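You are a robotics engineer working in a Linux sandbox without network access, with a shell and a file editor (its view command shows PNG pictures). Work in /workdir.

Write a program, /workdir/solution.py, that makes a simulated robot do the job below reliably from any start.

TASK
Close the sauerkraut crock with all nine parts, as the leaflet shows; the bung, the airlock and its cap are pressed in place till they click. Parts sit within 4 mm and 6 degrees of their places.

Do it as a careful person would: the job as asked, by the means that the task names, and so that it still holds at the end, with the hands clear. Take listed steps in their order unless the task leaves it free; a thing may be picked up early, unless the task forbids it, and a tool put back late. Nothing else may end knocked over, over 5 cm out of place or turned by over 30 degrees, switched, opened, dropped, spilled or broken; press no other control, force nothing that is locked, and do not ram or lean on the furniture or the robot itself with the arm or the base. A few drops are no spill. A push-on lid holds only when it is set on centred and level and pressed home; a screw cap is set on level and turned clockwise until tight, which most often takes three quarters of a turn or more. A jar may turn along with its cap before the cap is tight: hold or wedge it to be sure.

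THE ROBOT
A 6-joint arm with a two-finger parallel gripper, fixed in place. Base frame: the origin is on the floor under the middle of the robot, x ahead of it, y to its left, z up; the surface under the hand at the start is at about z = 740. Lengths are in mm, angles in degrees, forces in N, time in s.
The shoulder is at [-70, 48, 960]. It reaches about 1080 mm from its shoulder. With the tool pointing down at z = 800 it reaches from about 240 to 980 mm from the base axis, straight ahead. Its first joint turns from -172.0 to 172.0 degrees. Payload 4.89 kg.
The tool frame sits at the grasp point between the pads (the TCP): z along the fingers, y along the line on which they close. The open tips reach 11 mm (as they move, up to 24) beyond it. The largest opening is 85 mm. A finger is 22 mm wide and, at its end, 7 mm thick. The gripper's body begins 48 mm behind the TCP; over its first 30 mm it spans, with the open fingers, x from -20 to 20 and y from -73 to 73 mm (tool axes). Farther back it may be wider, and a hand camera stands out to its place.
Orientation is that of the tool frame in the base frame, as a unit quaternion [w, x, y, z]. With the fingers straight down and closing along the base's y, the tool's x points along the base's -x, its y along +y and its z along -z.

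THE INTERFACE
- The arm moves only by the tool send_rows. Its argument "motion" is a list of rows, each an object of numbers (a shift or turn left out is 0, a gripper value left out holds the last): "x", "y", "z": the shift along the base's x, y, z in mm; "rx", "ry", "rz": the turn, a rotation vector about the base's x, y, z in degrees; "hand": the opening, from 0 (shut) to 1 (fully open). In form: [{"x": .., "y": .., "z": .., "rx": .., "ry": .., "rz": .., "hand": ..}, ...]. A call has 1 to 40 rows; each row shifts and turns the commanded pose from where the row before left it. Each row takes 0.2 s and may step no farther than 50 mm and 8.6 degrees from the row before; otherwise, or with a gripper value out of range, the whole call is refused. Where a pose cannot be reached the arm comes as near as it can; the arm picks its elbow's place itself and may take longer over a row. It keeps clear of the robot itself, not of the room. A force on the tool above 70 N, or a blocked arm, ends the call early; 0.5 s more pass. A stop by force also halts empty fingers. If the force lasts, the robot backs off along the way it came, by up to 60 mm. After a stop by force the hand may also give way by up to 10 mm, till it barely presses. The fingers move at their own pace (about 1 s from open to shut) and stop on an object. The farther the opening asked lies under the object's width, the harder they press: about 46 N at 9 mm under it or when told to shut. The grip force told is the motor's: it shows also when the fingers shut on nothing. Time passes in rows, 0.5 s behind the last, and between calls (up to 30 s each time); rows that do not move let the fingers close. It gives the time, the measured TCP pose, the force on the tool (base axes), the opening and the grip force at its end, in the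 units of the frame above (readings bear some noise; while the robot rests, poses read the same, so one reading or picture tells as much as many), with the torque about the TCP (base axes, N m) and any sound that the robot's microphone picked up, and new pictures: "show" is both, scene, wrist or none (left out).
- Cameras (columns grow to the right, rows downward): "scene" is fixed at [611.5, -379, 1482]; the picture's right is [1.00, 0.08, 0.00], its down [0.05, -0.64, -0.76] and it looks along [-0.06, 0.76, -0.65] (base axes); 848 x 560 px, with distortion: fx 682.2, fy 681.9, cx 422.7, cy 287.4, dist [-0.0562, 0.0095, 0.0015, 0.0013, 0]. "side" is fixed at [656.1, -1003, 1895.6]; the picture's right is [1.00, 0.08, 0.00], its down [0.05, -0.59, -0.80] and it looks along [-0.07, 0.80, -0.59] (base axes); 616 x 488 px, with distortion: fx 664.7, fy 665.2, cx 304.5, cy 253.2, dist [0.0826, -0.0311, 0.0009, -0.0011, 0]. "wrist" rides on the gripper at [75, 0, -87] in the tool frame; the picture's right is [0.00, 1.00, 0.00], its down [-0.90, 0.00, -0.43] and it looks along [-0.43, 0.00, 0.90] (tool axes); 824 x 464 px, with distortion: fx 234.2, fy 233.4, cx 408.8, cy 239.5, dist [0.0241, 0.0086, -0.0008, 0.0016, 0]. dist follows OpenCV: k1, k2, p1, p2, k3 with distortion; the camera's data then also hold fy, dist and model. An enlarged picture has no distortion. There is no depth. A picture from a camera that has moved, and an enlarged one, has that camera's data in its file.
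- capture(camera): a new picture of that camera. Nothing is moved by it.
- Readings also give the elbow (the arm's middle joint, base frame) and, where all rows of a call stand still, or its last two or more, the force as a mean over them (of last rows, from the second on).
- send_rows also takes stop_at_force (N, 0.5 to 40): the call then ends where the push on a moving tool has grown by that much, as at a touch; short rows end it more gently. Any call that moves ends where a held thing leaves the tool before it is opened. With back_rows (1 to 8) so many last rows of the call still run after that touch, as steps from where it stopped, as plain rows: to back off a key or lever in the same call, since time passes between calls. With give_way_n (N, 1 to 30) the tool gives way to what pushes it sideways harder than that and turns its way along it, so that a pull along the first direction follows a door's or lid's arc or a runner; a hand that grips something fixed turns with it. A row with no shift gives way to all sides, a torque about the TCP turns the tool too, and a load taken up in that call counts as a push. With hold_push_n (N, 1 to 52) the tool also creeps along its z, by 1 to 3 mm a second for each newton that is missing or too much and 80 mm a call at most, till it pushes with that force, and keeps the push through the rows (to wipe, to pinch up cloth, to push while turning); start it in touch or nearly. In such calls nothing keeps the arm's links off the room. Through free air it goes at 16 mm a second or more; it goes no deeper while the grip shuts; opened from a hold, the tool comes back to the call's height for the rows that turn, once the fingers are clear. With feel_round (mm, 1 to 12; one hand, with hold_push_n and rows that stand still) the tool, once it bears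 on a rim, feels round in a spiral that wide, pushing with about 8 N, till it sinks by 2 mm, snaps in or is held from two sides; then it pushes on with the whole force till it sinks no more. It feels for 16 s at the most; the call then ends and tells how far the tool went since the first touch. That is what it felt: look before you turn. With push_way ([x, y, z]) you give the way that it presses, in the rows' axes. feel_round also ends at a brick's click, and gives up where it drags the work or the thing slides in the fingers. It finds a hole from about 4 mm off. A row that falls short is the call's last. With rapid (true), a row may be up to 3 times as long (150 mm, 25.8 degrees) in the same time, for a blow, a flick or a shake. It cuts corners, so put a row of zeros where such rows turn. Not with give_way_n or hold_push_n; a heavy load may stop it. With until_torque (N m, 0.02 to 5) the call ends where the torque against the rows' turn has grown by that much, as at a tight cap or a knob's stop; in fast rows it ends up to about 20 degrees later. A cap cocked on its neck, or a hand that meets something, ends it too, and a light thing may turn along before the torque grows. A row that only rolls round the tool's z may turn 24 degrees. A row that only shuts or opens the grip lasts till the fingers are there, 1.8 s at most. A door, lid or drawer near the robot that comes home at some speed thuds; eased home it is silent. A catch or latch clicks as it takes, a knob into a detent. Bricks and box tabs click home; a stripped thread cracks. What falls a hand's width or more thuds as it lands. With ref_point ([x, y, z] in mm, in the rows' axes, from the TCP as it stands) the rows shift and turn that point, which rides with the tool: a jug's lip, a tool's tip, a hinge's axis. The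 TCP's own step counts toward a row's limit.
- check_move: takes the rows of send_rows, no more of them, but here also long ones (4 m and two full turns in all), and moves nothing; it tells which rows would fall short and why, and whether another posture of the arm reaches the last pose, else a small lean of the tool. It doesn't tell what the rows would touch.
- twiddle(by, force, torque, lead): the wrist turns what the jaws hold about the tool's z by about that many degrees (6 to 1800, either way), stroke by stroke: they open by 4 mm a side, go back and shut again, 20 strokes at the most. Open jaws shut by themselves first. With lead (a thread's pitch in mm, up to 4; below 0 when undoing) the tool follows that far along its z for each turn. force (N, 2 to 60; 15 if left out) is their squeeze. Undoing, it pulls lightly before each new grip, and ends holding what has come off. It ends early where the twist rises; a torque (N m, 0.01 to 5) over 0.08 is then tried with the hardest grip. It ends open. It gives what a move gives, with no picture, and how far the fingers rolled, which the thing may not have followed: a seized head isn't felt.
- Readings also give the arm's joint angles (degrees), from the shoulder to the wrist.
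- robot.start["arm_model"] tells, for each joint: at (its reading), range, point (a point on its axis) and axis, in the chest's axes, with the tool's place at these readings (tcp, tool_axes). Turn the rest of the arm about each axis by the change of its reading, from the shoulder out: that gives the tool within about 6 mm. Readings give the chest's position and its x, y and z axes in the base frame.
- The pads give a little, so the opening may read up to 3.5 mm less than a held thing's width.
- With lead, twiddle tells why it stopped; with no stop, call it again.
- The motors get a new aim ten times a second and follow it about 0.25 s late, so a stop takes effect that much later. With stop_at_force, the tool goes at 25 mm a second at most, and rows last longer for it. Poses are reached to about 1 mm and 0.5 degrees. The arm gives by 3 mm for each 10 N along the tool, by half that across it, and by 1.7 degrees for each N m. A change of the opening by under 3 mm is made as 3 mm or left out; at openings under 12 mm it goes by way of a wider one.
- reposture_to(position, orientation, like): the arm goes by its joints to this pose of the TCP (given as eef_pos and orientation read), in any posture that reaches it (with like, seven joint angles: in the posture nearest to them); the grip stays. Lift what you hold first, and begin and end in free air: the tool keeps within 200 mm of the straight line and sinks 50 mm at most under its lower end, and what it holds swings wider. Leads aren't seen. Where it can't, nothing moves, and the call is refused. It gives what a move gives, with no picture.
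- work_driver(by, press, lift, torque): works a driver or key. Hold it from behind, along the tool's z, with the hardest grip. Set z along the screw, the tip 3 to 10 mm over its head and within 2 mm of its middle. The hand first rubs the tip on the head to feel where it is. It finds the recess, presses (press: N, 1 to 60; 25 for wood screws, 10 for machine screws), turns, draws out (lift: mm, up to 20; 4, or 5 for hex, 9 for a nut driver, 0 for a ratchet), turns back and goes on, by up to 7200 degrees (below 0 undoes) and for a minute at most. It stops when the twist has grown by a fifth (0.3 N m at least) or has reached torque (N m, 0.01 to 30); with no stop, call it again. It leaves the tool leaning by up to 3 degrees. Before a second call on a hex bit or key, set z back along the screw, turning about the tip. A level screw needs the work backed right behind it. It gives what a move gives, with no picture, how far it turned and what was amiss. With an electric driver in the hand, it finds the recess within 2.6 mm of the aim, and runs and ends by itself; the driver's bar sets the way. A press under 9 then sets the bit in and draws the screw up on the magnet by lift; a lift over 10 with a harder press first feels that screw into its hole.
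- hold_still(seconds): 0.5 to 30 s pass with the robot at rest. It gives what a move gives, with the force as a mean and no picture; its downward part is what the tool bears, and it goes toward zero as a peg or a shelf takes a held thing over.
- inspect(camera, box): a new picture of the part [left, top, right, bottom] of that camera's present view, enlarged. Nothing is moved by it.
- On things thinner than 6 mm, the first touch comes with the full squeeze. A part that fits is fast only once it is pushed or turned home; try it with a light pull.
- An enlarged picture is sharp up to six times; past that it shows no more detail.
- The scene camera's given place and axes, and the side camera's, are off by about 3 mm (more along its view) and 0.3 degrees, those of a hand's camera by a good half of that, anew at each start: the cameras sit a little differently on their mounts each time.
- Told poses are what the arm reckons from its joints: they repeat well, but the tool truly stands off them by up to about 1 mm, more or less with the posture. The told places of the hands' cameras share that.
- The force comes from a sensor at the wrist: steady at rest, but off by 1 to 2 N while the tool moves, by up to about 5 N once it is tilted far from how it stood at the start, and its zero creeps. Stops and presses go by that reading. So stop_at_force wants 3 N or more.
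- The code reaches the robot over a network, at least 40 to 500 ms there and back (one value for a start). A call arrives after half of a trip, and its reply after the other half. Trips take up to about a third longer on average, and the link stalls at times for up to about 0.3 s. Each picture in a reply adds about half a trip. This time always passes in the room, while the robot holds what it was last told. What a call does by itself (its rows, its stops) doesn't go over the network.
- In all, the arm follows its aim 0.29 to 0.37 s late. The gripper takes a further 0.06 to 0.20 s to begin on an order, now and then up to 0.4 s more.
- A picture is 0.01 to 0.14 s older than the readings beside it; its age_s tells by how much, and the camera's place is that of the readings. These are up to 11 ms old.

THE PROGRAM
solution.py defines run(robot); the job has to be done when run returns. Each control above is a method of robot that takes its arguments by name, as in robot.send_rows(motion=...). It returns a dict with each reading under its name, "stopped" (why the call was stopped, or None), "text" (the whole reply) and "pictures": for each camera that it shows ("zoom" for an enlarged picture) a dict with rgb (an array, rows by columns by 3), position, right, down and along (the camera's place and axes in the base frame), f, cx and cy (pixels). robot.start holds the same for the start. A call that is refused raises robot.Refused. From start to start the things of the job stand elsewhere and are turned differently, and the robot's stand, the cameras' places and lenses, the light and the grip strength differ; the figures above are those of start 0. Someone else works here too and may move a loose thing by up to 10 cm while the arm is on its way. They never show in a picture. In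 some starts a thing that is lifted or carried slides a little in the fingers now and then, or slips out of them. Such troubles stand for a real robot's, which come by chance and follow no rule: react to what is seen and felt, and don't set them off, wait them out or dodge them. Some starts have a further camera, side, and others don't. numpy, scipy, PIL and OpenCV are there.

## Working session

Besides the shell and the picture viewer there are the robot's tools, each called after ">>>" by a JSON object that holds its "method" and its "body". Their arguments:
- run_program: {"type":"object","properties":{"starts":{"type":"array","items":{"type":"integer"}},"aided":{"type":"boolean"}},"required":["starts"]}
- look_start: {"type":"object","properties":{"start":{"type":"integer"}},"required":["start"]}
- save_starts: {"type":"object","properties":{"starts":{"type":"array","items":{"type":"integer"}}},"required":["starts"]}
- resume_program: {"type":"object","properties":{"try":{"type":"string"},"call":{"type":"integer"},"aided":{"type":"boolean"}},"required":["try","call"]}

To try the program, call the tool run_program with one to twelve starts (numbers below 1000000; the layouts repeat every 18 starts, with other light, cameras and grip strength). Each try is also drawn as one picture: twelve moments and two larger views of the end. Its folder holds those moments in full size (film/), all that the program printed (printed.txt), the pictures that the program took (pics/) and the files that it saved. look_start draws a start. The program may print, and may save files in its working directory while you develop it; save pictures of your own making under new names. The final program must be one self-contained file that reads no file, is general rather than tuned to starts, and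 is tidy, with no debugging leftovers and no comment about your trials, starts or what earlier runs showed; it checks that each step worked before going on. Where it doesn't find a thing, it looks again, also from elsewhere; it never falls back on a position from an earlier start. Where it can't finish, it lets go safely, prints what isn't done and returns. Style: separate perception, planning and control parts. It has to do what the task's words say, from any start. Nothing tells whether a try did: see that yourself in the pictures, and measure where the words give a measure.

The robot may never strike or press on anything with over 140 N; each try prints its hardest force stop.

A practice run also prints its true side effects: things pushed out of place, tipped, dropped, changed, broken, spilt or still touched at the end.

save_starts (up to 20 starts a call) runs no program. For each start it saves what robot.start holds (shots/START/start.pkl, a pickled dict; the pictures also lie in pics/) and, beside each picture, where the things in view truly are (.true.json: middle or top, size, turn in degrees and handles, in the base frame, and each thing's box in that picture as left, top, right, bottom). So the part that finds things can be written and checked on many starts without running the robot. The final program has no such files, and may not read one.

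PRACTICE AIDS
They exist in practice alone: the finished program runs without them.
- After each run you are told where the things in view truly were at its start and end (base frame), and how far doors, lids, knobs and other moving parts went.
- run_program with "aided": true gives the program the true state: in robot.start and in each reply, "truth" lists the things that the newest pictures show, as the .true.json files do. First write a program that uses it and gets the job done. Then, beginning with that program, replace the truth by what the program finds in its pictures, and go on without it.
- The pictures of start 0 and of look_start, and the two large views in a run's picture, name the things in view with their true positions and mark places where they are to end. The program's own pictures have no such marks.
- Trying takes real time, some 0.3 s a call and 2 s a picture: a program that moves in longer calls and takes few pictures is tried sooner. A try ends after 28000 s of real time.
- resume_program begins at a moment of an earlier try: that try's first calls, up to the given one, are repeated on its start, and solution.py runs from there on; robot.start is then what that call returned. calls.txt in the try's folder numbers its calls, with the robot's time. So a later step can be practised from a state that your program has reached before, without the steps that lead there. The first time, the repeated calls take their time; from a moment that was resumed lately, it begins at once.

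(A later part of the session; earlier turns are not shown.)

```bash
cd /workdir && cat src/50_plan.py src/60_control.py
```

```text
# ======================================================================================
# Planning
# ======================================================================================

CARRY_ROOM = 18.0
LEVEL_APPROACH = 190.0      # the last stretch of a path is never lower than its goal
PICK_HOVER, PLACE_HOVER = 60.0, 26.0
SIGHT = turn(Y, -15) @ Z


def between(start, goal, share):
    return Pose(twist(np.r_[0, 0, 0, np.radians(rotvec(goal.R @ start.R.T)) * share]).R @ start.R,
                start.p + share * (goal.p - start.p))


def cheapest(options, extra_cost):
    """The best (cost, item) of options, given as (least cost, item); extra_cost is asked as seldom as possible."""
    best = (math.inf, None)
    for cost, item in sorted(options, key=lambda option: option[0]):
        if cost >= best[0]:
            break
        total = cost + extra_cost(item)
        if total < best[0]:
            best = (total, item)
    return best


@dataclass
class Handle:
    """A place to take a part by, in the part's frame; the fingers close along y, turned by `spin` about z."""
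    width: float
    floors: tuple           # heights that the finger tips may reach down to, the best first
    top: float
    centre: tuple = (0, 0)
    spins: tuple = (0,)
    cost: float = 0.0
    is_upended: bool = False    # for a part that lies on its head; heights then count from there


HANDLES = {
    "crock": [Handle(17, (87,), 104, (0, 72), (0, 180))],
    "plate": [Handle(16, (12, 17), 34)],
    "weight": [Handle(12, (20, 23), 34, (0, 32.3), (0, 180)), Handle(35, (20, 23), 34, (0, 32.3), (90, 270), 0.6),
               Handle(51, (19, 23), 34, (0, 35.5), (0, 180), cost=9, is_upended=True)],
    "seal": [Handle(8.5, (5.2,), 11, (0, 69.4), (0, 180))],
    "lid": [Handle(44, (19.5,), 37)],
    "bung": [Handle(30, (14, 13, 9, 5), 24), Handle(30, (2.5, 1.5), 12, cost=9, is_upended=True)],
    "airlock": [Handle(36, (32, 40, 24), 68), Handle(36, (18,), 48, cost=9, is_upended=True)],
    "float": [Handle(21, (22, 18, 14, 11), 34), Handle(21, (16, 10), 34, cost=9, is_upended=True)],
    "cap": [Handle(43, (2.5, 4.5, 1.5), 12), Handle(43, (2.5, 1.5), 12, cost=9, is_upended=True)],
}
PRESS_OPENINGS = {"bung": 8.0, "airlock": 24.0, "cap": 14.0}
RESTING_TILTS = {"bung": (0, 75), "airlock": (90,), "float": (0, 90), "cap": (0, 90)}


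@dataclass
class Grip:
    pose: Pose              # of the tool, in the part's frame
    width: float
    cost: float
    leeway: float = 0.3     # how much of the wanted room may be missing


@functools.lru_cache(maxsize=None)
def grips(kind):
    """All ways to hold that kind of part, with the fingers pitched about the line on which they close."""
    found = []
    for handle in HANDLES[kind]:
        for spin, (rank, floor), pitch, sink in itertools.product(
                handle.spins, enumerate(handle.floors), (0, 12, -12, 24, -24, 35, -35, 45, -45, 55, -55, -70, -85),
                (5, 1)):
            sine, cosine = abs(math.sin(math.radians(pitch))), math.cos(math.radians(pitch))
            height = floor + sink * cosine + PAD_HALF_WIDTH * sine
            edge = (PAD_HALF_WIDTH - 1) / max(sine, 0.3)
            contact = min(handle.top - height, edge) + min(sink / cosine, edge)
            if contact < 4.5 or (sink < 5 and abs(pitch) < 30):
                continue
            axes = turn(Z, spin) @ turn(Y, pitch) @ FINGERS_DOWN
            pose = Pose(axes, np.r_[handle.centre, height] - (tip_reach(handle.width) - sink) * axes[:, 2])
            if handle.is_upended:
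                pose = Pose(turn(Y, 180), SHAPES[kind].height * Z) @ pose
            found.append(Grip(pose, handle.width, handle.cost + 0.3 * rank + 12 / contact + abs(pitch) / 60))
    return found


def release_height(name, grip):
    """How high over its seat a part is let go: the float goes deeper into the airlock than the fingers can follow."""
    if name != "float":
        return 0.0
    lowest = min(grip.pose.apply(pad.hull())[:, 2].min() for pad in pad_boxes(grip.width))
    return SEATS["float"].entry - lowest + 2.0


@dataclass
class Station:
    """A tool pose at which a part is taken or let go, how the hand gets there, and how wide it is open."""
    tool: Pose
    way: np.ndarray         # from the station back to free air
    opening: float

    def above(self, distance):
        return self.tool.shifted(self.way * distance)


def spun(pose, shape):
    """The poses that look the same as this one; the first has its y level."""
    if not shape.is_round:
        return [pose]
    side = unit(np.cross(Z, pose.axis) + 1e-3 * Y)
    axes = np.column_stack([np.cross(side, pose.axis), side, pose.axis])
    axes = Rotation.from_matrix(axes).as_matrix()
    return [Pose(axes @ turn(Z, spin), pose.p) for spin in range(0, 360, 15)]


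class Planner:
    """Chooses tool poses and paths that are within reach and clear of things."""

    def __init__(self, world, kinematics, scene_eye):
        self.world, self.kinematics, self.scene_eye = world, kinematics, scene_eye

    def rooms(self, tool, opening, obstacles, held=None, enough=25.0):
        """The spare distance from the arm, and from what it holds, to each obstacle."""
        points, need = self.kinematics.points(tool, opening)
        if held is not None:
            points = np.vstack([points, tool.apply(held.points)])
            need = np.r_[need, np.zeros(len(points) - len(need))]
        return np.array([np.min(body.distance(points, need + enough) - need, initial=enough) for body in obstacles])

    def room(self, tool, opening, obstacles, enough=25.0):
        return float(np.min(self.rooms(tool, opening, obstacles, enough=enough), initial=enough))

    def sidestep(self, tool, opening, obstacles, held, wanted):
        """The pose beside this one from which the hand rises most freely."""

        def crowding(pose):
            rooms = np.array([self.rooms(pose.shifted(up * Z), opening, obstacles, held, wanted) for up in (0, 25, 50)])
            return np.sum(wanted - rooms)

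        beside = [tool.shifted(step * heading(way)) for step in (15, 30) for way in range(0, 360, 45)]
        return cheapest([(length(pose.p - tool.p) / 15, pose) for pose in beside if self.kinematics.reaches(pose, 0.3)]
                        + [(0.0, tool)], crowding)[1]

    def _paths(self, start, goal):
        """Paths between two tool poses, the lowest first. In the later ones the wrist is straight while it rolls."""
        first, last = (self.kinematics.wrist_angles(pose) for pose in (start, goal))
        count = int(max(length(goal.p - start.p) / 35, np.abs(last - first).max() / 6)) + 1
        heights = np.arange(min(start.p[2], goal.p[2]), TABLE_HEIGHT + 480, 25)
        for is_straight, height, ramp in itertools.product((False, True), heights, (1e-6, 0.2)):
            shares = np.linspace(0, 1, (2 * count + 8 if is_straight else count) + 1)
            path = []
            for share in shares[1:-1] if ramp > 0.1 else shares:
                position = start.p + share * (goal.p - start.p)
                wanted = max(height, goal.p[2] - max(0, length((goal.p - position)[:2]) - LEVEL_APPROACH))
                position[2] += max(0, wanted - position[2]) * min(1, max(min(share, 1 - share), 1e-6) / ramp)
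                attitude = first + (np.clip(2 * share - 0.5, 0, 1) if is_straight else share) * (last - first)
                if is_straight:
                    attitude[1] = np.interp(share, (0, 0.25, 0.75, 1), (first[1], 90, 90, last[1]))
                path.append(self.kinematics.pose_within_reach(position, attitude))
            path = [start, *path, goal]
            yield [between(a, b, share) for a, b in zip(path, path[1:])
                   for share in np.linspace(0, 1, int(length(b.p - a.p) / 40) + 2)[1:]]

    def route(self, start, goal, opening, obstacles, held=None):
        """The lowest clear path between two tool poses. `held` is a body in the tool's frame."""

        def is_clear(pose):
            need = np.min([rooms - 2 + 0.12 * length(pose.p - end) for end, rooms in ends], axis=0)
            return (self.kinematics.reaches(pose, 0.3 * wanted / CARRY_ROOM)
                    and np.all(self.rooms(pose, opening, obstacles, held) >= np.minimum(need, wanted)))

        first = self.sidestep(start, opening, obstacles, held, CARRY_ROOM / 2)
        for wanted in (CARRY_ROOM, CARRY_ROOM / 2, 2.0):
            ends = [(pose.p, self.rooms(pose, opening, obstacles, held)) for pose in (first, goal)]
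            for path in self._paths(first, goal):
                if all(map(is_clear, path)):
                    return path if first is start else [first, *path]
        raise Trouble("no clear way for the arm")

    def viewpoint(self, target, distance, now, taste=lambda tool: 0.0, hiders=()):
        """A tool pose from which the wrist camera has a free view of a point."""
        joints = self.kinematics.joints(now)
        options = []
        for lean, way in [(0, 0), *itertools.product((15, 30, 45, 60), range(0, 360, 30))]:
            for spin in range(0, 360, 15):
                axes = turn(heading(way), lean) @ turn(Z, spin) @ FINGERS_DOWN
                tool = Pose(axes, target - axes @ (distance * SIGHT + CAMERA_PLACE))
                if self.kinematics.reaches(tool):
                    travel = np.abs(self.kinematics.joints(tool) - joints).max()
                    options.append((lean / 30 + travel / 200 + taste(tool), tool))

        def extra_cost(tool):
            if self.room(tool, FULL_OPENING, self.world.bodies()) < CARRY_ROOM:
                return math.inf
            return 3.0 * any(body.hides(tool.apply(CAMERA_PLACE), target[None])[0] for body in hiders)

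        tool = cheapest(options, extra_cost)[1]
        if tool is None:
            raise Trouble("no place to look from")
        return tool

    def _options(self, tools, ways, hover, near, most_lean):
        """The stations within reach, each with what its lean and the turn of the wrist cost."""
        roll = self.kinematics.joints(near)[5]
        options = []
        for tool, way in zip(tools, ways):
            lean = angle_between(tool.axis, -Z)
            if lean < most_lean and all(self.kinematics.reaches(tool.shifted(way * up)) for up in (0, hover)):
                joints = self.kinematics.joints(tool)
                cost = (lean / 40) ** 2 + abs(joints[5] - roll) / 500 + (abs(joints[4] - 90) / 70) ** 2
                options.append((cost, Station(tool, way, 0.0)))
        return options

    def _crowding(self, station, grip, gaps, hover, close, others):
        """Give a station the widest gap for its fingers that there is room for, and tell what is left to fear.

        The hand may come right up to the `close` bodies, and should stay well off the others.
        """
        if self.room(station.tool, grip.width, close[1:], enough=1) < -grip.leeway:
            return math.inf
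        best = math.inf
        for rank, gap in enumerate(gaps):
            opening = min(grip.width + gap, FULL_OPENING)
            if best > 0.6 * rank and self.room(station.tool, opening, close, enough=1) >= -grip.leeway:
                room = min(self.room(station.above(up), opening, others, enough=9) for up in (0, 20, hover))
                cost = 0.6 * rank + 2.5 * (1 - room / 9) ** 2 if room > 0 else math.inf
                if cost < best:
                    best, station.opening = cost, opening
        return best

    def pick(self, name, grip, near, body=None):
        """The best station for taking a part with a grip, as (cost, station)."""
        body = body or self.world.loose[name]
        tools = [pose @ grip.pose for pose in spun(body.pose, body.shape)]
        ways = [body.pose.axis if body.tilt < 40 else unit(Z - tool.R[2, 1] * tool.R[:, 1]) for tool in tools]
        under = ["table", "mat"] + (self.world.members("crock") if self.world.is_on_crock(name) else [])
        close = [body] + [{**self.world.fixed, **self.world.loose}[other] for other in under if other != name]
        others = self.world.bodies(name, *under)
        return cheapest(self._options(tools, ways, PICK_HOVER, near, 62),
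                        lambda station: self._crowding(station, grip, (18, 9), PICK_HOVER, close, others))

    def place(self, name, grip, near):
        """The best station for putting a part home that is held with a grip, as (cost, station)."""
        shape = SHAPES[kind_of(name)]
        seats = [pose for seat in self.world.seats(name) for pose in spun(seat, shape)]
        hover = SEATS[kind_of(name)].entry + PLACE_HOVER
        raised = release_height(name, grip)
        options = self._options([seat @ along_axis(raised) @ grip.pose for seat in seats],
                                [seat.axis for seat in seats], hover + 45, near, 92)
        assembly = [self.world.loose[other] for other in self.world.members("crock")]
        others = self.world.bodies(name, *self.world.members("crock"))

        def extra_cost(station):
            part = Body(shape, station.tool @ grip.pose.inverse())
            cost = self._crowding(station, grip, (9,), hover, [part] + assembly, others)
            if cost < math.inf:
                tool = station.above(hover - raised)
                marks = np.vstack([part.points[::7] + station.way * (hover - raised), part.points[::7]])
                hidden = [body.hides(self.scene_eye, marks) for body in self.kinematics.bodies(tool, grip.width)]
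                cost += 2.0 * np.any(hidden, axis=0).mean()
            return cost

        return cheapest(options, extra_cost)

    def free_spot(self, name):
        """The point of the mat that is farthest from other things, and within easy reach."""
        points = self.world.fixed["mat"].pose.apply(
            [(x, y, MAT_HEIGHT) for x in range(-320, 321, 20) for y in range(-60, 41, 20)])
        room = np.min([body.distance(points + 10 * Z, 200) for body in self.world.hiders(name)], axis=0)
        return points[np.argmax(np.minimum(room, 160) - 0.2 * np.linalg.norm(points - self.kinematics.base, axis=1))]

    def rest(self, name, grip, near):
        """The best station for setting a held part down on the mat, the right way up if it can be."""
        kind, spot = kind_of(name), self.free_spot(name)
        options = []
        for yaw, pitch in itertools.product(range(0, 360, 30), range(-80, 81, 5)):
            tool = Pose(turn(Z, yaw) @ turn(Y, pitch) @ FINGERS_DOWN)
            part = Body(SHAPES[kind], tool @ grip.pose.inverse())
            tool = tool.shifted(spot - np.r_[part.middle[:2], part.points[:, 2].min()])
            askew = min(abs(part.tilt - tilt) / 6 + 3 * rank for rank, tilt in enumerate(RESTING_TILTS.get(kind, (0,))))
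            options += [(cost + askew, station) for cost, station in self._options([tool], [Z], PICK_HOVER, near, 82)]

        def extra_cost(station):
            close = [Body(SHAPES[kind], station.tool @ grip.pose.inverse()), self.world.fixed["mat"]]
            return self._crowding(station, grip, (12,), PICK_HOVER, close, self.world.hiders(name))

        return cheapest(options, extra_cost)

    def transfer(self, name, near, goal):
        """The grip and the station for taking a part, such that `goal` (place or rest) finds a station for it."""
        stations = {}

        def extra_cost(grip):
            cost, stations[id(grip)] = self.pick(name, grip, near)
            return cost + goal(name, grip, stations[id(grip)].tool)[0] if cost < math.inf else cost

        def distrust(grip):
            return sum((0.4 + (grip.cost == cost)) * (grip.width == width)
                       for other, width, cost in self.world.slips if other == name)

        grip = cheapest([(grip.cost + distrust(grip), grip) for grip in grips(kind_of(name))], extra_cost)[1]
        return grip, stations.get(id(grip))

    def press(self, name, near):
        """The station at which the finger tips lie on top of a part, square to its seat."""
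        part, axis, opening = self.world.loose[name], self.world.seats(name)[0].axis, PRESS_OPENINGS[name]
        tip = part.pose.apply(part.shape.height * Z) + tip_reach(opening) * axis
        tools = [Pose(swing(Z, axis) @ turn(Z, spin) @ FINGERS_DOWN, tip) for spin in range(0, 360, 15)]
        obstacles = self.world.bodies(name, *self.world.members("crock"))
        station = cheapest(self._options(tools, [axis] * len(tools), PICK_HOVER, near, 30),
                           lambda option: 25 - self.room(option.tool, FULL_OPENING, obstacles))[1]
        if station is None:
            raise Trouble("it can't be reached from above")
        station.opening = opening
        return station


# ======================================================================================
# Control
# ======================================================================================

STILL = {"x": 0.0}
GIVE = 0.35                 # mm for each newton, a little less than the arm truly gives


class Arm:
    """Sends moves to the robot and keeps its latest readings."""

    def __init__(self, robot):
        self.robot = robot
        self.snaps = 0
        self._note(robot.start)

    def listen(self, reply):
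        self.snaps += any(sound in str(reply.get("heard")) for sound in ("snap", "click"))

    def _note(self, reply):
        w, x, y, z = reply["orientation"]
        self.tool = Pose(Rotation.from_quat([x, y, z, w]).as_matrix(), reply["eef_pos"])
        self.opening = reply["grip_width"]
        self.squeeze = reply["finger_force"]
        self.force = np.array(reply.get("mean force", reply["ft_force"]))
        self.stopped = reply["stopped"] or next((key for key in reply if key.startswith("out of reach")), None)
        self.listen(reply)

    def _send(self, rows, **options):
        for first in range(0, len(rows), 40):
            try:
                self._note(self.robot.send_rows(motion=rows[first:first + 40], **options))
            except self.robot.Refused as refusal:
                self.stopped = str(refusal)
            if self.stopped:
                return False
        return True

    def _rows(self, poses, pace):
        rows, last = [], self.tool
        for pose in poses:
            shift, spin = pose.p - last.p, rotvec(pose.R @ last.R.T)
            count = math.ceil(max(length(shift) / pace, length(spin) / min(8.0, pace / 3), 1e-6))
            rows += [dict(zip(("x", "y", "z", "rx", "ry", "rz"), (np.r_[shift, spin] / count).tolist()))] * count
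            last = pose
        return rows

    def move(self, poses, pace=45.0, rest=3):
        """Move through free air, by `pace` mm a row at most."""
        if not self._send(self._rows(poses, pace) + [STILL] * rest):
            raise Trouble(self.stopped)

    def nudge(self, shift):
        return self._send(self._rows([self.tool.shifted(shift)], 4) + [STILL] * 2)

    def settle_at(self, pose, tolerance=0.45):
        """Make small moves till the joints' friction no longer keeps the tool off a pose."""
        for _ in range(3):
            if length(pose.p - self.tool.p) > tolerance:
                self.nudge(0.75 * (pose.p - self.tool.p))

    def feel(self, pose, force, pace):
        """Move toward a pose, but stop at a touch; tell whether the way was free."""
        if self._send(self._rows([pose], pace), stop_at_force=force):
            return True
        if "as much as was asked" not in self.stopped:
            raise Trouble(self.stopped)
        return False

    def press(self, way, force, travel, unloaded):
        """Push step by step, giving way to the sides, till a snap, a force or a travel; then ease off.

        `unloaded` is the reading of the force in free air.
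        """
        start, snaps = self.tool.p, self.snaps
        for _ in range(40):
            push = (unloaded - self.force) @ way
            if self.snaps > snaps or push > force - 1 or (self.tool.p - start) @ way > travel:
                break
            sideways = self.force - unloaded + push * way
            if not self.nudge(np.clip(GIVE * (force - push), 1, 2.5) * way + GIVE / 3 * sideways):
                break
        self.ease_off(way, unloaded)

    def feel_round(self, way, unloaded):
        """Let a held part that bears on a rim find its opening."""
        self._send([STILL] * 5, hold_push_n=10, push_way=way.tolist(), feel_round=3)
        self.ease_off(way, unloaded)

    def ease_off(self, way, unloaded):
        """Take the load off, so that neither the arm nor a springy seat jumps when the fingers let go."""
        for _ in range(7):
            load = self.force - unloaded
            is_pushing = load @ way < -0.8
            if is_pushing or length(load) > 3:
                self.nudge(GIVE / 3 * (load + 2 * (load @ way) * way) - 0.5 * is_pushing * way)

    def set_opening(self, opening, rest=1):
        self._send([{"hand": float(np.clip(opening / FULL_OPENING, 0, 1))}] + [STILL] * rest)


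class Mover:
    """Takes the hand, with what it holds, to a pose by a clear path."""

    def __init__(self, arm, world, planner):
        self.arm, self.world, self.planner = arm, world, planner
        self.way_out = None     # where to back off to from a tight place

    def back_off(self):
        if self.way_out is not None:
            offset = self.way_out - self.arm.tool.p
            self.arm.move([self.arm.tool.shifted(unit(offset) * min(length(offset), 18))], 6, rest=0)
            self.arm.move([Pose(self.arm.tool.R, self.way_out)], 20, rest=2)
            self.way_out = None
            self.world.carry(self.arm.tool)

    def go(self, tool, headroom=45.0):
        """Paths keep over `headroom`, since something may have been put in the way."""
        self.back_off()
        world = self.world
        unknown = Body(Shape([box((-750, -450, 0), (750, 400, headroom))]), world.fixed["mat"].pose)
        obstacles = world.bodies(world.held) + [unknown]
        path = self.planner.route(self.arm.tool, tool, self.arm.opening, obstacles, world.load())
        try:
            self.arm.move(path)
        except Trouble as trouble:
            if "out of reach" in str(trouble):
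                self.planner.kinematics.barred.append(self.planner.kinematics.joints(tool))
            raise
        finally:
            world.carry(self.arm.tool)
```

```bash
cd /workdir && cat src/30_fit.py src/45_eyes.py src/25_robot.py src/00_head.py; cat dev.py x_log.py x_fault.py; df -h /workdir | tail -1; ls runs
```

```text
# ======================================================================================
# Perception: pictures, and fitting shapes to their edges
# ======================================================================================

class View:
    """One picture without distortion, with its camera's pose (x right, y down, z along the view)."""

    def __init__(self, camera, picture, mount=None, blockers=(), slack=0.3):
        self.camera = camera
        self.rgb = np.ascontiguousarray(picture["rgb"][:, :, :3])
        self.f, self.centre = float(picture["f"]), np.array([picture["cx"], picture["cy"]], float)
        axes = np.column_stack([picture[key] for key in ("right", "down", "along")])
        self.told = Pose(Rotation.from_matrix(axes).as_matrix(), picture["position"])
        self.pose = self.told @ (mount or Pose())
        self.blockers = list(blockers)
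        self.slack = slack      # by how much all that it shows may be shifted
        self.gains = np.ones(3, np.float32)

    def project(self, points):
        local = self.pose.local(points)
        depth = np.maximum(local[..., 2], 1.0)
        return self.f * local[..., :2] / depth[..., None] + self.centre, depth

    def rays(self, pixels):
        flat = (np.asarray(pixels, float) - self.centre) / self.f
        return unit(np.concatenate([flat, np.ones(flat.shape[:-1] + (1,))], axis=-1) @ self.pose.R.T)

    def on_plane(self, pixels, height):
        rays = self.rays(pixels)
        return self.pose.p + rays * ((height - self.pose.p[2]) / np.minimum(rays[..., 2:], -1e-3))

    def shows(self, points, others=(), margin=2):
        """Which points are inside the picture and not behind the robot or other things."""
        pixels, depth = self.project(points)
        size = np.array(self.rgb.shape[1::-1])
        seen = np.all((pixels > margin) & (pixels < size - 1 - margin), axis=1) & (depth > 10)
        for body in (*self.blockers, *others):
            if seen.any():
                seen[seen] = ~body.hides(self.pose.p, points[seen])
        return seen

    @property
    def hsv(self):
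        """Hue (from -60 to 300, so that red is in one piece), saturation and value."""
        smooth = cv2.GaussianBlur(self.rgb, (0, 0), 0.8) * (self.gains / 255)
        hue, saturation, value = cv2.split(cv2.cvtColor(smooth, cv2.COLOR_RGB2HSV))
        return (hue + 60) % 360 - 60, saturation, value

    def shade(self, blur):
        """Blurred logarithm of the colours, in which an edge is as strong in shadow as in light."""
        return cv2.log(cv2.GaussianBlur(self.rgb.astype(np.float32), (0, 0), blur) + 18)


@dataclass
class Edges:
    """Points on a shape's edges in one view, and where the picture has edges beside each of them."""
    points: np.ndarray
    across: np.ndarray      # a shift d of a point moves it by d @ across (mm) across its edge
    weight: np.ndarray
    offsets: np.ndarray     # the picture's edges, in mm across
    strength: np.ndarray    # 0 to 1


EDGE_CHOICES = 5
CLEAR_EDGE = 0.09


def find_edges(view, body, others, reach, grain):
    """Search `reach` mm to both sides of the body's visible edges, resolving details of `grain` mm."""
    step = max(body.shape.radius / 22, 1.4 * grain)
    points, tangents, _, weight = body.shape.edges(body.pose.local(view.pose.p), step)
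    points, tangents = body.pose.apply(points), tangents @ body.pose.R.T
    seen = view.shows(points, others)
    points, tangents, weight = points[seen], tangents[seen], weight[seen]
    if len(points) < 8:
        return None
    pixels, depth = view.project(points)
    way = view.project(points + 0.5 * tangents)[0] - pixels
    scale = view.f / depth
    weight = weight * np.clip(np.linalg.norm(way, axis=1) / (0.5 * scale), 0.05, 1)
    way = unit(way)
    normal = np.c_[-way[:, 1], way[:, 0]]
    across = np.c_[normal, -np.sum(normal * (pixels - view.centre), axis=1) / view.f] @ view.pose.R.T

    blur = 2 ** (np.clip(round(2 * np.log2(0.5 * grain * np.median(scale))), -1, 6) / 2)
    shade = view.shade(blur)
    pitch = max(0.7 * blur, 0.6)
    half = int(np.ceil(reach * np.median(scale) / pitch)) + 4
    line = pixels[:, None, :] + (np.arange(-half, half + 1) * pitch)[None, :, None] * normal[:, None, :]
    taps = []
    for side in (-2.2, 0, 2.2):
        at = (line + side * blur * way[:, None, :]).astype(np.float32)
        taps.append(cv2.remap(shade, at[..., 0], at[..., 1], cv2.INTER_LINEAR, borderMode=cv2.BORDER_REPLICATE))
    profile = sum(taps) / 3
    slope = np.linalg.norm(profile[:, 2:] - profile[:, :-2], axis=2)
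    sideways = np.linalg.norm(taps[2] - taps[0], axis=2)[:, 1:-1] * pitch / (2.2 * blur)
    before, here, after = slope[:, :-2], slope[:, 1:-1], slope[:, 2:]
    floor = ndimage.minimum_filter1d(slope, 9, axis=1)[:, 1:-1]
    rise = np.maximum(here - floor - 1.2 * sideways[:, 1:-1], 0) * 1.8
    strength = np.where((here > before) & (here >= after), rise ** 2 / (rise ** 2 + CLEAR_EDGE ** 2), 0)
    place = np.arange(-half + 2, half - 1) + 0.5 * (after - before) / np.maximum(2 * here - before - after, 1e-6)
    offsets = np.where(strength > 0, place, 0) * pitch / scale[:, None]
    best = np.argsort(-strength * (1 - 0.3 * np.abs(offsets) / reach), axis=1)[:, :EDGE_CHOICES]
    return Edges(points, across, weight, np.take_along_axis(offsets, best, 1), np.take_along_axis(strength, best, 1))


def twist_rates(edges, frame):
    """How the edge points move across their edges for a twist given in a frame."""
    return np.c_[edges.across @ frame.R, np.cross(edges.points - frame.p, edges.across) @ frame.R]


def align(edges, rates, centre, grain, starts, rounds=8):
    """Find the values that bring most points onto edges. The values are in units of their prior spread."""
    offsets = np.vstack([e.offsets for e in edges]).astype(np.float32)
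    strength = np.vstack([e.strength for e in edges]).astype(np.float32)
    weight = np.concatenate([e.weight / max(e.weight.sum(), 40) for e in edges]) * 60
    values = np.array(starts, float)
    for width in np.geomspace(2.2 * grain, 0.7 * grain, rounds) if len(values) > 1 else [0.7 * grain] * rounds:
        miss = offsets - (values @ rates.T).astype(np.float32)[:, :, None]
        pull = strength * np.exp(-0.5 * (miss / np.float32(width)) ** 2)
        best = pull.argmax(axis=2)[:, :, None]
        pull, miss = (np.take_along_axis(a, best, 2)[:, :, 0] for a in (pull, miss))
        force = weight * pull / width ** 2
        stiffness = (rates.T * force[:, None, :]) @ rates + np.eye(rates.shape[1])
        push = (force * miss) @ rates - (values - centre)
        merit = pull @ weight - 0.5 * np.sum((values - centre) ** 2, axis=1)
        values = values + np.linalg.solve(stiffness, push[:, :, None])[:, :, 0]
    return values[merit.argmax()]


def agreement(edges, shift, grain):
    """The share of the edge points that have an edge of the picture at them."""
    miss = edges.offsets - np.reshape(shift, (-1, 1))
    pull = (edges.strength * np.exp(-0.5 * (miss / grain) ** 2)).max(axis=1)
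    return float(pull @ edges.weight / edges.weight.sum())


@dataclass
class Fit:
    body: Body
    score: float = 0.0
    evidence: float = 0.0                          # edge points that are found, less those that are missed
    scores: dict = field(default_factory=dict)     # by view
    shifts: dict = field(default_factory=dict)     # by view: how far off the body appears in it


COARSE = ((9.0, 1.6, 40), (4.0, 0.8, 24))
ROUGH = ((5.0, 1.2, 24), (2.5, 0.8, 12))
FINE = ((3.0, 0.5, 24), (1.5, 0.25, 12))


def fit_body(views, body, shift=3.0, tilt=4.0, spin=0.0, stages=FINE, others=(), axes=None):
    """Move a body till its edges lie on those in the views.

    shift, tilt and spin tell how far off it may be, along and about `axes` (by default its own).
    """
    random = np.random.default_rng(0)
    spread = np.r_[np.broadcast_to(shift, 3), np.radians(np.r_[np.broadcast_to(tilt, 2), spin])]
    frame = Pose(body.pose.R if axes is None else axes, body.middle)
    total = np.zeros(6)
    moved = body
    for reach, grain, tries in stages:
        found = [(view, find_edges(view, moved, others, reach + 2 * view.slack, grain)) for view in views]
        found = [(view, edges) for view, edges in found if edges is not None]
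        if not found:
            return Fit(body)
        blocks = []
        for i, (view, edges) in enumerate(found):
            slack = np.zeros((len(edges.points), 2 * len(found)))
            slack[:, 2 * i:2 * i + 2] = edges.across @ view.pose.R[:, :2] * view.slack
            blocks.append(np.c_[twist_rates(edges, Pose(frame.R, moved.middle)) * spread, slack])
        rates = np.vstack(blocks)
        scatter = np.minimum(1, 0.25 * reach / np.maximum(np.sqrt(np.mean(rates ** 2, axis=0)), 1e-9))
        starts = random.normal(size=(tries, rates.shape[1])) * scatter
        starts[0] = 0
        centre = np.r_[-total, np.zeros(2 * len(found))]
        values = align([edges for _, edges in found], rates, centre, grain, starts)
        total = total + values[:6]
        moved = body.at(frame @ twist(total * spread) @ frame.inverse() @ body.pose)
    fit = Fit(moved)
    amounts = [min(edges.weight.sum(), 60) for _, edges in found]
    for i, ((view, edges), block) in enumerate(zip(found, blocks)):
        fit.scores[view] = agreement(edges, block @ values, grain)
        fit.shifts[view] = view.pose.R[:, :2] @ values[6 + 2 * i:8 + 2 * i] * view.slack
        fit.score += fit.scores[view] * amounts[i] / max(sum(amounts), 20)
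        fit.evidence += (fit.scores[view] - 0.4) * edges.weight.sum()
    return fit


# ======================================================================================
# Perception: taking pictures
# ======================================================================================

class Eyes:
    """Takes enlarged pictures, and knows how the cameras sit on their mounts."""

    def __init__(self, robot, arm, kinematics):
        self.robot, self.arm, self.kinematics = robot, arm, kinematics
        self.whole = {camera: View(camera, robot.start["pictures"][camera]) for camera in ("scene", "wrist")}
        self.wrist_in_tool = arm.tool.inverse() @ self.whole["wrist"].told
        self.mounts = {"scene": Pose(), "wrist": Pose()}
        self.gains = {}
        self.is_calibrated = False

    def picture(self, camera, points=None, slack=0.3):
        """A picture that is just wide enough to show the points, or all that the camera sees."""
        whole = self.whole[camera]
        size = np.array(whole.rgb.shape[1::-1])
        low, high = np.zeros(2), size
        if points is not None:
            if camera == "wrist":
                whole.pose = self.arm.tool @ self.wrist_in_tool
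            pixels = whole.project(points)[0]
            low, high = np.clip(pixels.min(axis=0) - 3, 0, size - 24), np.clip(pixels.max(axis=0) + 3, 24, size)
            spare = np.maximum(size / 7 - (high - low), 0) / 2
            low, high = np.maximum(low - spare, 0), np.minimum(high + spare, size)
        reply = self.robot.inspect(camera=camera, box=[int(round(value)) for value in (*low, *high)])
        self.arm.listen(reply)
        blockers = self.kinematics.bodies(self.arm.tool, self.arm.opening)[:1 if camera == "wrist" else None]
        view = View(camera, reply["pictures"]["zoom"], self.mounts[camera], blockers, slack)
        view.gains = self.gains.get(camera, view.gains)
        return view

    def close_up(self, camera, bodies, margin, slack=0.3):
        points = np.vstack([body.points[::3] for body in bodies])
        return self.picture(camera, np.vstack([points + margin * way for way in (X, -X, Y, -Y)]), slack)

    def correct(self, camera, change, views):
        """Move a camera on its mount by a change in the base frame of the first view, for these and later views."""
        self.mounts[camera] = views[0].told.inverse() @ change @ views[0].pose
        for view in views:
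            view.pose = view.told @ self.mounts[camera]

    def balance(self, views, mat):
        """Take the cameras' colour casts out of these and later views."""
        likeness.cache_clear()
        for camera in self.mounts:
            self.gains[camera] = white_balance([view for view in views if view.camera == camera], mat)
        for view in views:
            view.gains = self.gains[view.camera]

    def calibrate_wrist(self, earlier):
        """Find how the wrist camera sits on the hand, from where it sees the open fingers."""
        pads = Body(Shape(pad_boxes(self.arm.opening), round_about_z=False), self.arm.tool)
        view = self.close_up("wrist", [pads], 4, slack=0.01)
        view.blockers = []
        fit = fit_body([view], pads, 2.0, 0, 0, ((5, 0.6, 40), (1.5, 0.25, 12)))
        self.is_calibrated = fit.score > 0.42
        if self.is_calibrated:
            self.correct("wrist", pads.pose @ fit.body.pose.inverse(),
                         [view] + [other for other in earlier if other.camera == "wrist"])

    def calibrate_scene(self, views, bodies):
        """Find how the scene camera sits on its mount, from where it sees things that the wrist camera measured."""
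        group = Body(Group(bodies), Pose())
        slacks = [view.slack for view in views]
        for view in views:
            view.slack = 0.4
        fit = fit_body(views, group, 6, 0.25, 0.25, ((20, 2, 150),) + ROUGH, axes=views[0].pose.R)
        for view, slack in zip(views, slacks):
            view.slack = slack
        self.correct("scene", fit.body.pose.inverse(), views)
# ======================================================================================
# The robot's own shape and reach
# ======================================================================================

FULL_OPENING = 85.0
PAD_LENGTH, PAD_HALF_WIDTH, PAD_THICKNESS = 37.5, 11.0, 7.0
FINGERS_DOWN = turn(Y, 180)
CAMERA_PLACE = np.array([75.0, 0.0, -87.6])


def tip_reach(opening):
    """How far the finger tips lie beyond the TCP; they swing forward as they close."""
    return float(np.sqrt(57.15 ** 2 - (opening / 2 - 4.9) ** 2) - 32.3)


def pad_boxes(opening):
    half, tip = opening / 2, tip_reach(opening)
    return [box((-PAD_HALF_WIDTH, side * half, tip - PAD_LENGTH), (PAD_HALF_WIDTH, side * (half + PAD_THICKNESS), tip))
            for side in (-1, 1)]


@functools.lru_cache(maxsize=None)
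def hand_shape(opening):
    half, tip = opening / 2, tip_reach(opening)
    knuckle = np.array([(half + 1, tip - 38), (half + 15, tip - 38), (half + 31, tip - 47),
                        (63 + 0.25 * half, -63 - 0.4 * half), (60, -78 - 0.4 * half), (7, -84)])
    solids = pad_boxes(opening)
    for side in (-1, 1):
        solids.append(box((-8, side * (half + 6), tip - 40), (8, side * (half + 13.7), tip - 6.5)))
        outline = cv2.convexHull(np.float32(knuckle * (side, 1)))[:, 0]
        solids.append(Prism(outline, -18, 18, Pose(np.column_stack([Y, Z, X]))))
    solids += [box((-15, -42, -100), (15, 42, -48)), rod((0, 0, -100), (0, 0, -200), 39),
< truncated lines 296-346 >
... (spare < 1 or all(np.abs(q - barred).max() > 12 for barred in self.barred)))

    def _room_at_forearm(self, tool):
        elbow, wrist, radius = self.links(tool)[2]
        offsets, span = tool.apply(hand_points(FULL_OPENING)[0][::3]) - elbow, wrist - elbow
        nearest = np.clip(offsets @ span / (span @ span), 0, 1)[:, None] * span
        return np.linalg.norm(offsets - nearest, axis=1).min() - radius

    def wrist_angles(self, tool):
        """The tool's attitude as pitch (toward the base), sideways swing and roll."""
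        q = self.joints(tool)
        return np.array([q[1] + q[2] - q[3], q[4], q[5]])

    def pose(self, position, angles):
        pitch, swing_angle, roll = angles
        offset = self.sideways[4] + self.hand * math.cos(math.radians(swing_angle))
        away = np.subtract(position, self.base)[:2]
        q0 = bearing(away) - math.degrees(math.asin(np.clip(offset / length(away), -1, 1)))
        return Pose(turn(Z, q0) @ turn(Y, pitch) @ turn(X, 90 - swing_angle) @ turn(Z, -roll) @ FINGERS_DOWN, position)

    def pose_within_reach(self, position, angles):
        """The same, but drawn in toward the base as far as it takes."""
        inward = unit(np.r_[(self.base - position)[:2], 0])
        poses = (self.pose(position + pull * inward, angles) for pull in range(0, 200, 10))
        return next((pose for pose in poses if self.reaches(pose, 0.7)), self.pose(position, angles))

    def links(self, tool):
        """The arm's links as (from, to, radius)."""
        q0, q1, q2, q3 = self.joints(tool)[:4]
        out, side = heading(q0), heading(q0 + 90)

        def direction(angle):
            return math.cos(math.radians(angle)) * Z + math.sin(math.radians(angle)) * out

        elbow = self.base + self.upper * direction(q1)
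        wrist = elbow + self.fore * direction(q1 + q2)
        link, wide = direction(q1 + q2 - q3 + 90), self.sideways[4] * side
        centre = wrist + wide + self.wrist * link
        return [(self.base + wide, elbow + wide, 58), (elbow - 30 * side, elbow + 1.3 * wide, 62), (elbow, wrist, 44),
                (wrist - 30 * side, wrist + wide, 44), (wrist + wide - 35 * link, centre, 44),
                (centre - 35 * tool.axis, centre + 60 * tool.axis, 44)]

    def points(self, tool, opening):
        """Points on the hand and in the arm, each with the room it needs."""
        points, room = hand_points(round(opening))
        links = self.links(tool)[2:]
        return (np.vstack([tool.apply(points)] + [np.linspace(a, b, 8) for a, b, _ in links]),
                np.concatenate([room] + [np.full(8, radius + 15.0) for _, _, radius in links]))

    def bodies(self, tool, opening):
        """The hand and the arm, as things that hide others."""
        return [Body(hand_shape(round(opening)), tool)] + [
            Body(Shape([rod(a, b, radius)]), Pose()) for a, b, radius in self.links(tool)]


"""Close the sauerkraut crock: press plate, two weights, seal, lid, bung, airlock, float, cap.

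Parts of this file: geometry and shapes, perception, planning, control, and the job itself.
Lengths are in mm, angles in degrees, forces in N.
"""
import functools
import itertools
import math
from dataclasses import dataclass, field

import cv2
import numpy as np
from scipy import ndimage
from scipy.spatial.transform import Rotation

import glob,pickle,json,time,sys
for f in sorted(glob.glob('/workdir/src/*.py')):
    exec(compile(open(f).read(),f,'exec'))
from mont import mont
np.set_printoptions(precision=2,suppress=True,linewidth=160)
def draw(view,bodies,others=(),size=500,crop=True,col=(0,255,255),gain=True):
    im=view.rgb[:,:,::-1].astype(np.float32)
    if gain: im=255*(im/255)**0.7
    im=im.astype(np.uint8).copy()
    b=bodies[0]; c,d=view.project(b.middle); h=1.2*b.shape.radius*view.f/d*np.linalg.norm(b.middle-view.pose.p)/d if crop else None
    if crop:
        s=size/(2*h); M=np.array([[s,0,size/2-s*c[0]],[0,s,size/2-s*c[1]]]); im=cv2.warpAffine(im,M,(size,size),flags=cv2.INTER_LINEAR)
    else: M=np.eye(3)[:2]
    for b in bodies:
        P,_,_,w=b.shape.edges(b.pose.local(view.pose.p),b.shape.radius/14); P=b.pose.apply(P)
        ok=view.shows(P,[o for o in others if o is not b]); px=view.project(P)[0]@M[:,:2].T+M[:,2]
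        for p,ww in zip(px[ok],w[ok]): cv2.circle(im,(int(p[0]*16),int(p[1]*16)),14,col if ww>.7 else (255,0,255),-1,cv2.LINE_AA,4)
    return im
def undist(p):
    K=np.array([[p['f'],0,p['cx']],[0,p['fy'],p['cy']],[0,0,1]]); K2=K.copy(); K2[1,1]=p['f']
    return dict(p,rgb=cv2.undistort(p['rgb'],K,np.array(p['dist']),None,K2))
def toolof(r): q=r['orientation']; return Pose(Rotation.from_quat([*q[1:],q[0]]).as_matrix(),r['eef_pos'])
def survey_log(i):
    D=pickle.load(open(glob.glob(f'runs/00[678]_start{i}/log.pkl')[0],'rb')); K=Kinematics(D['start']); V={}
    for l in D['log']:
        tool=Pose(*l['tool']); v=View(l['cam'],l['pic'],None,K.bodies(tool,l['w'])[:1 if l['cam']=='wrist' else None]); v.tool=tool; v.w=l['w']; V.setdefault(l['tag'],[]).append(v)
    T={}
    for t in json.load(open(f'shots/{i}/pics/000_scene.true.json'))['things']+[t for L in D['truth'] for t in L]:
        n={'sauerkraut crock':'crock','press plate':'plate','half-moon weight':'weight','crock seal':'seal','crock lid':'lid','rubber bung':'bung','airlock':'airlock','airlock float':'float','airlock cap':'cap'}.get(t['name'],t['name'])
        if n=='weight': n='weight 1' if 'weight 1' not in T or length(np.subtract(T['weight 1']['centre'],t['centre']))<5 else 'weight 2'
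        T[n]=t
    return V,T,K,D
def pad_mount(v):
    bl,sl=v.blockers,v.slack; v.blockers=[]; v.slack=0.01
    f=fit_body([v],Body(Shape(pad_boxes(v.w),False),v.tool),2.0,0,0,((5,0.6,40),(1.5,0.25,12))); v.blockers,v.slack=bl,sl
    return v.told.inverse()@v.tool@f.body.pose.inverse()@v.told
def mkbody(d):
    k,p=d
    if isinstance(k,str): return Body(SHAPES[k],Pose(*p))
    if k[0][0]=='G': return Body(Group([mkbody(x) for x in k[0][1]]),Pose(*p))
    if k[0][0]=='H':
        h=Heap.__new__(Heap); vars(h).update(k[0][1]); return Body(Shape([h],False),Pose(*p))
    return Body(Shape([Round(s[1],Pose(*s[2])) if s[0]=='R' else Prism(s[1],s[2],s[3],Pose(*s[4])) for s in k],False),Pose(*p))
class Run:
    def __init__(s,name):
        s.dir=sorted(glob.glob(f"/workdir/runs/{name}*"))[0] if not name.startswith('runs') else name
        s.L=pickle.load(open(s.dir+'/log.pkl','rb')); s.K=Kinematics(s.L['start']); s.fits=s.L['fits']
    def view(s,i,pose=None,slack=None):
        l=s.L['views'][i]; tool=Pose(*l['tool'])
        v=View(l['cam'],dict(l['pic'],rgb=cv2.imdecode(l['jpg'],1)),None,s.K.bodies(tool,l['w'])[:1 if l['cam']=='wrist' else None],slack or l['slack'])
        v.pose=Pose(*(pose or l['pose'])); v.tool=tool; v.id=i; v.w=l['w']; return v
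    def fit(s,i):
        f=s.fits[i]; dec=lambda x: mkbody(x[1]) if x[0]=='B' else [mkbody(y) for y in x[1]] if x[0]=='L' else x[1]
        return [s.view(*v) for v in f['views']],[dec(x) for x in f['args']],{k:dec(x) for k,x in f['kw'].items()},mkbody(f['out'])
    def others(s,i):
        _,a,k,_=s.fit(i); return next((x for x in [*a,*k.values()] if isinstance(x,list) and x and isinstance(x[0],Body)),[])
    def show(s,i,size=420,body=None):
        V,a,k,b=s.fit(i); o=s.others(i); b=body or b
        return [draw(v,[b],o,size) for v in V if v.shows(b.points[::20]).any()]
# ---- development hooks ----
import pickle, time, traceback
LOG=dict(views=[],fits=[],events=[],snaps=[]); _T0=time.process_time(); _ROBOT=None; _CALL=[0]; _DEPTH=[0]; _TRUTH={}
_TXT=open('log.txt','w')
NAMES={'sauerkraut crock':'crock','press plate':'plate','half-moon weight':'weight','crock seal':'seal','crock lid':'lid','rubber bung':'bung','airlock':'airlock','airlock float':'float','airlock cap':'cap'}
np.set_printoptions(precision=1,suppress=True,linewidth=200)
def say(*a):
    _TXT.write(' '.join(f'{x:.2f}' if isinstance(x,(float,np.floating)) else str(x) for x in a)+'\n'); _TXT.flush()
def _pp(p): return (p.R,p.p)
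def _db(b):
    if isinstance(b.shape.solids[0],Heap): return ([('H',vars(b.shape.solids[0]))],_pp(b.pose))
    if isinstance(b.shape,Group): return ([('G',[_db(x) for x in b.shape.bodies])],_pp(b.pose))
    if isinstance(b.shape,Squashed): return ('bung',_pp(b.pose))
    for k,s in SHAPES.items():
        if s is b.shape: return (k,_pp(b.pose))
    return ([('R',s.outline,_pp(s.pose)) if isinstance(s,Round) else ('P',s.outline,s.bottom,s.top,_pp(s.pose)) for s in b.shape.solids],_pp(b.pose))
def _kind(b): d=_db(b)[0]; return d if isinstance(d,str) else 'other'
class _Spy:
    def __init__(s,r): s.r=r; s.start=r.start; s.Refused=r.Refused
    def __getattr__(s,n):
        def f(**k):
            r=getattr(s.r,n)(**k); _CALL[0]+=1
            if r.get('truth'): _TRUTH['last']=r['truth']
            if n=='send_rows':
                m=k['motion']; tot=np.array([sum(x.get(c,0) for x in m) for c in 'xyz']); o={a:(np.round(b,2) if a=='push_way' else b) for a,b in k.items() if a!='motion'}
                extra={a:b for a,b in r.items() if a not in s.start and a not in('mean force','mean torque','truth') and a[:4] not in('join','stop')}
                say(f'   #{_CALL[0]} t{r["time"]} rows',len(m),tot,'hand %.1f'%(m[0]['hand']*85) if 'hand' in m[0] else '',o or '','->',np.array(r['eef_pos']),'F',np.array(r.get('mean force',r['ft_force'])),'w',r['grip_width'],r['finger_force'],('TOUCH' if 'as was asked' in (r['stopped'] or '') else (r['stopped'] or '')[:100]),extra or '')
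            return r
        return f
_picture=Eyes.picture
def _pic(self,camera,points=None,slack=0.3):
    v=_picture(self,camera,points,slack); v.id=len(LOG['views']); T=v.told
    LOG['views'].append(dict(cam=camera,call=_CALL[0],tool=_pp(self.arm.tool),w=self.arm.opening,pose=_pp(v.pose),slack=slack,jpg=cv2.imencode('.jpg',v.rgb,[1,97,cv2.IMWRITE_JPEG_SAMPLING_FACTOR,cv2.IMWRITE_JPEG_SAMPLING_FACTOR_444])[1],truth=_TRUTH.pop('last',None),pic=dict(f=v.f,cx=v.centre[0],cy=v.centre[1],position=T.p,right=T.R[:,0],down=T.R[:,1],along=T.R[:,2])))
    return v
Eyes.picture=_pic
def _wrapfit(fn,name):
    def g(views,*a,**k):
        vs=[(v.id,_pp(v.pose),v.slack) for v in views]
        _DEPTH[0]+=1
        try: f=fn(views,*a,**k)
        finally: _DEPTH[0]-=1
        if _DEPTH[0]==0 and f is not None:
            def enc(x): return ('B',_db(x)) if isinstance(x,Body) else ('V',None) if name=='recognise' and x is a[1] else ('L',[_db(y) for y in x]) if isinstance(x,list) and x and isinstance(x[0],Body) else ('W',None) if isinstance(x,World) else ('V',x)
            LOG['fits'].append(dict(fn=name,views=vs,args=[enc(x) for x in a],kw={q:enc(x) for q,x in k.items()},out=_db(f.body),score=f.score))
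            d=''
            if isinstance(a[0],Body): d=f'moved {f.body.middle-a[0].middle} {length(rotvec(f.body.pose.R@a[0].pose.R.T)):.1f}deg'
            say(f'  fit{len(LOG["fits"])-1}',name,_kind(f.body),'v',[v[0] for v in vs] if len(vs)<6 else len(vs),f.score,[round(s,2) for s in f.scores.values()][:5],'mid',f.body.middle,'tilt %.1f yaw %.1f'%(f.body.tilt,bearing(f.body.pose.R[:,0])),d)
        return f
    return g
fit_body=_wrapfit(fit_body,'fit_body'); recognise=_wrapfit(recognise,'recognise'); find=_wrapfit(find,'find')
_JOB=[None]
def _trace(cls,n):
    fn=getattr(cls,n)
    def g(self,*a,**k):
        say(f'{n}',*[x for x in a if isinstance(x,(str,Trouble))],f'[call {_CALL[0]}, cpu {time.process_time()-_T0:.0f}]'); J=_JOB[0]; W=J.world
        LOG['snaps'].append(dict(fn=n,args=[x for x in a if isinstance(x,str)],call=_CALL[0],nfit=len(LOG['fits']),tool=_pp(J.arm.tool),w=J.arm.opening,fixed={q:_db(b) for q,b in W.fixed.items() if b},loose={q:_db(b) for q,b in W.loose.items()},seated=list(W.seated),mounts={q:_pp(m) for q,m in J.eyes.mounts.items()},gains=dict(J.eyes.gains),held=W.held,grip=W.grip and (_pp(W.grip.pose),W.grip.width)))
        try: r=fn(self,*a,**k)
        except Trouble as e:
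            if not hasattr(e,'told'): say('TROUBLE in',n,e); e.told=1
            raise
        if n=='transfer' and r[0]: g_,s=r; say('   grip pitch %.0f'%angle_between(g_.pose.axis,-Z),'w',g_.width,'p',g_.pose.p,'lean %.0f'%angle_between(s.tool.axis,-Z),'open',s.opening)
        elif n=='see_at_seat' and not W.held: say('   =>',a[0],r,np.array(W.misplacement(a[0])))
        return r
    setattr(cls,n,g)
for _c in (Job,Lookout,Handler):
    for _n,_f in list(vars(_c).items()):
        if callable(_f) and _n not in('run','is_holding','find_and_study','let_go','identify') and not _n.startswith('_'): _trace(_c,_n)
_trace(Planner,'transfer')
_print=print
def print(*a): say('PRINT',*a); _print(*a)
def run(robot):
    LOG['start']={k:v for k,v in robot.start.items() if k!='pictures'}
    try: _JOB[0]=Job(_Spy(robot)); _JOB[0].run()
    except Exception as e: say(traceback.format_exc()); print('EXC',repr(e))
    finally: import resource; say('end cpu',time.process_time()-_T0,'MB',resource.getrusage(0).ru_maxrss//1024); pickle.dump(LOG,open('log.pkl','wb'))
# ---- practice only: let go of each part once on its way ----
_RNG=np.random.default_rng(int(time.time()*1e6)%2**31); _DROPPED={}; _ARMED=[None]
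_line_up=Handler.line_up
def _lu(self,name):
    if _DROPPED.get(name,0)<DROPS.get(name,1): _ARMED[0]=name
    try: return _line_up(self,name)
    finally: _ARMED[0]=None
Handler.line_up=_lu
_move=Arm.move
def _mv(self,poses,pace=45.0,rest=3):
    if _ARMED[0] and pace==45.0:
        name=_ARMED[0]; _ARMED[0]=None; _DROPPED[name]=_DROPPED.get(name,0)+1
        rows=[dict(r) for r in self._rows(poses,pace)]; k=int(len(rows)*_RNG.uniform(0.15,0.85))
        rows[k]['hand']=min(1,(self.opening+30)/85); self._send(rows[:k+3]+[STILL]*3); say('INJECT',name,k,len(rows))
        raise Trouble('let go')
    return _move(self,poses,pace,rest)
Arm.move=_mv
DROPS={'cap':2,'float':2,'bung':2}
def _print(*a):
    if 'let go' not in a[0] and 'looking again' not in a[0]: __import__('builtins').print(*a)
/dev/vda        252G  6.4G   75G   8% /
002_start4
003_start15
004_start15
005_start4
006_start0
007_start1
007_start10
007_start11
007_start12
007_start2
007_start3
007_start4
007_start5
007_start6
007_start7
007_start8
007_start9
008_start13
008_start14
008_start15
008_start16
008_start17
009_start13
010_start1
010_start13
011_start13
012_start13
013_start0
013_start13
013_start15
013_start2
014_start0
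014_start1
014_start2
014_start3
014_start4
014_start5
015_start18
015_start19
015_start20
015_start21
015_start22
015_start23
015_start24
015_start25
015_start26
016_start27
016_start28
016_start29
016_start30
016_start31
016_start32
016_start33
016_start34
016_start35
017_start45
017_start46
017_start47
017_start48
017_start49
017_start50
017_start51
017_start53
018_start36
018_start37
018_start38
018_start39
018_start40
018_start41
018_start43
018_start44
019_start44
020_start44
021_start36
021_start42
021_start44
021_start47
021_start50
021_start52
```

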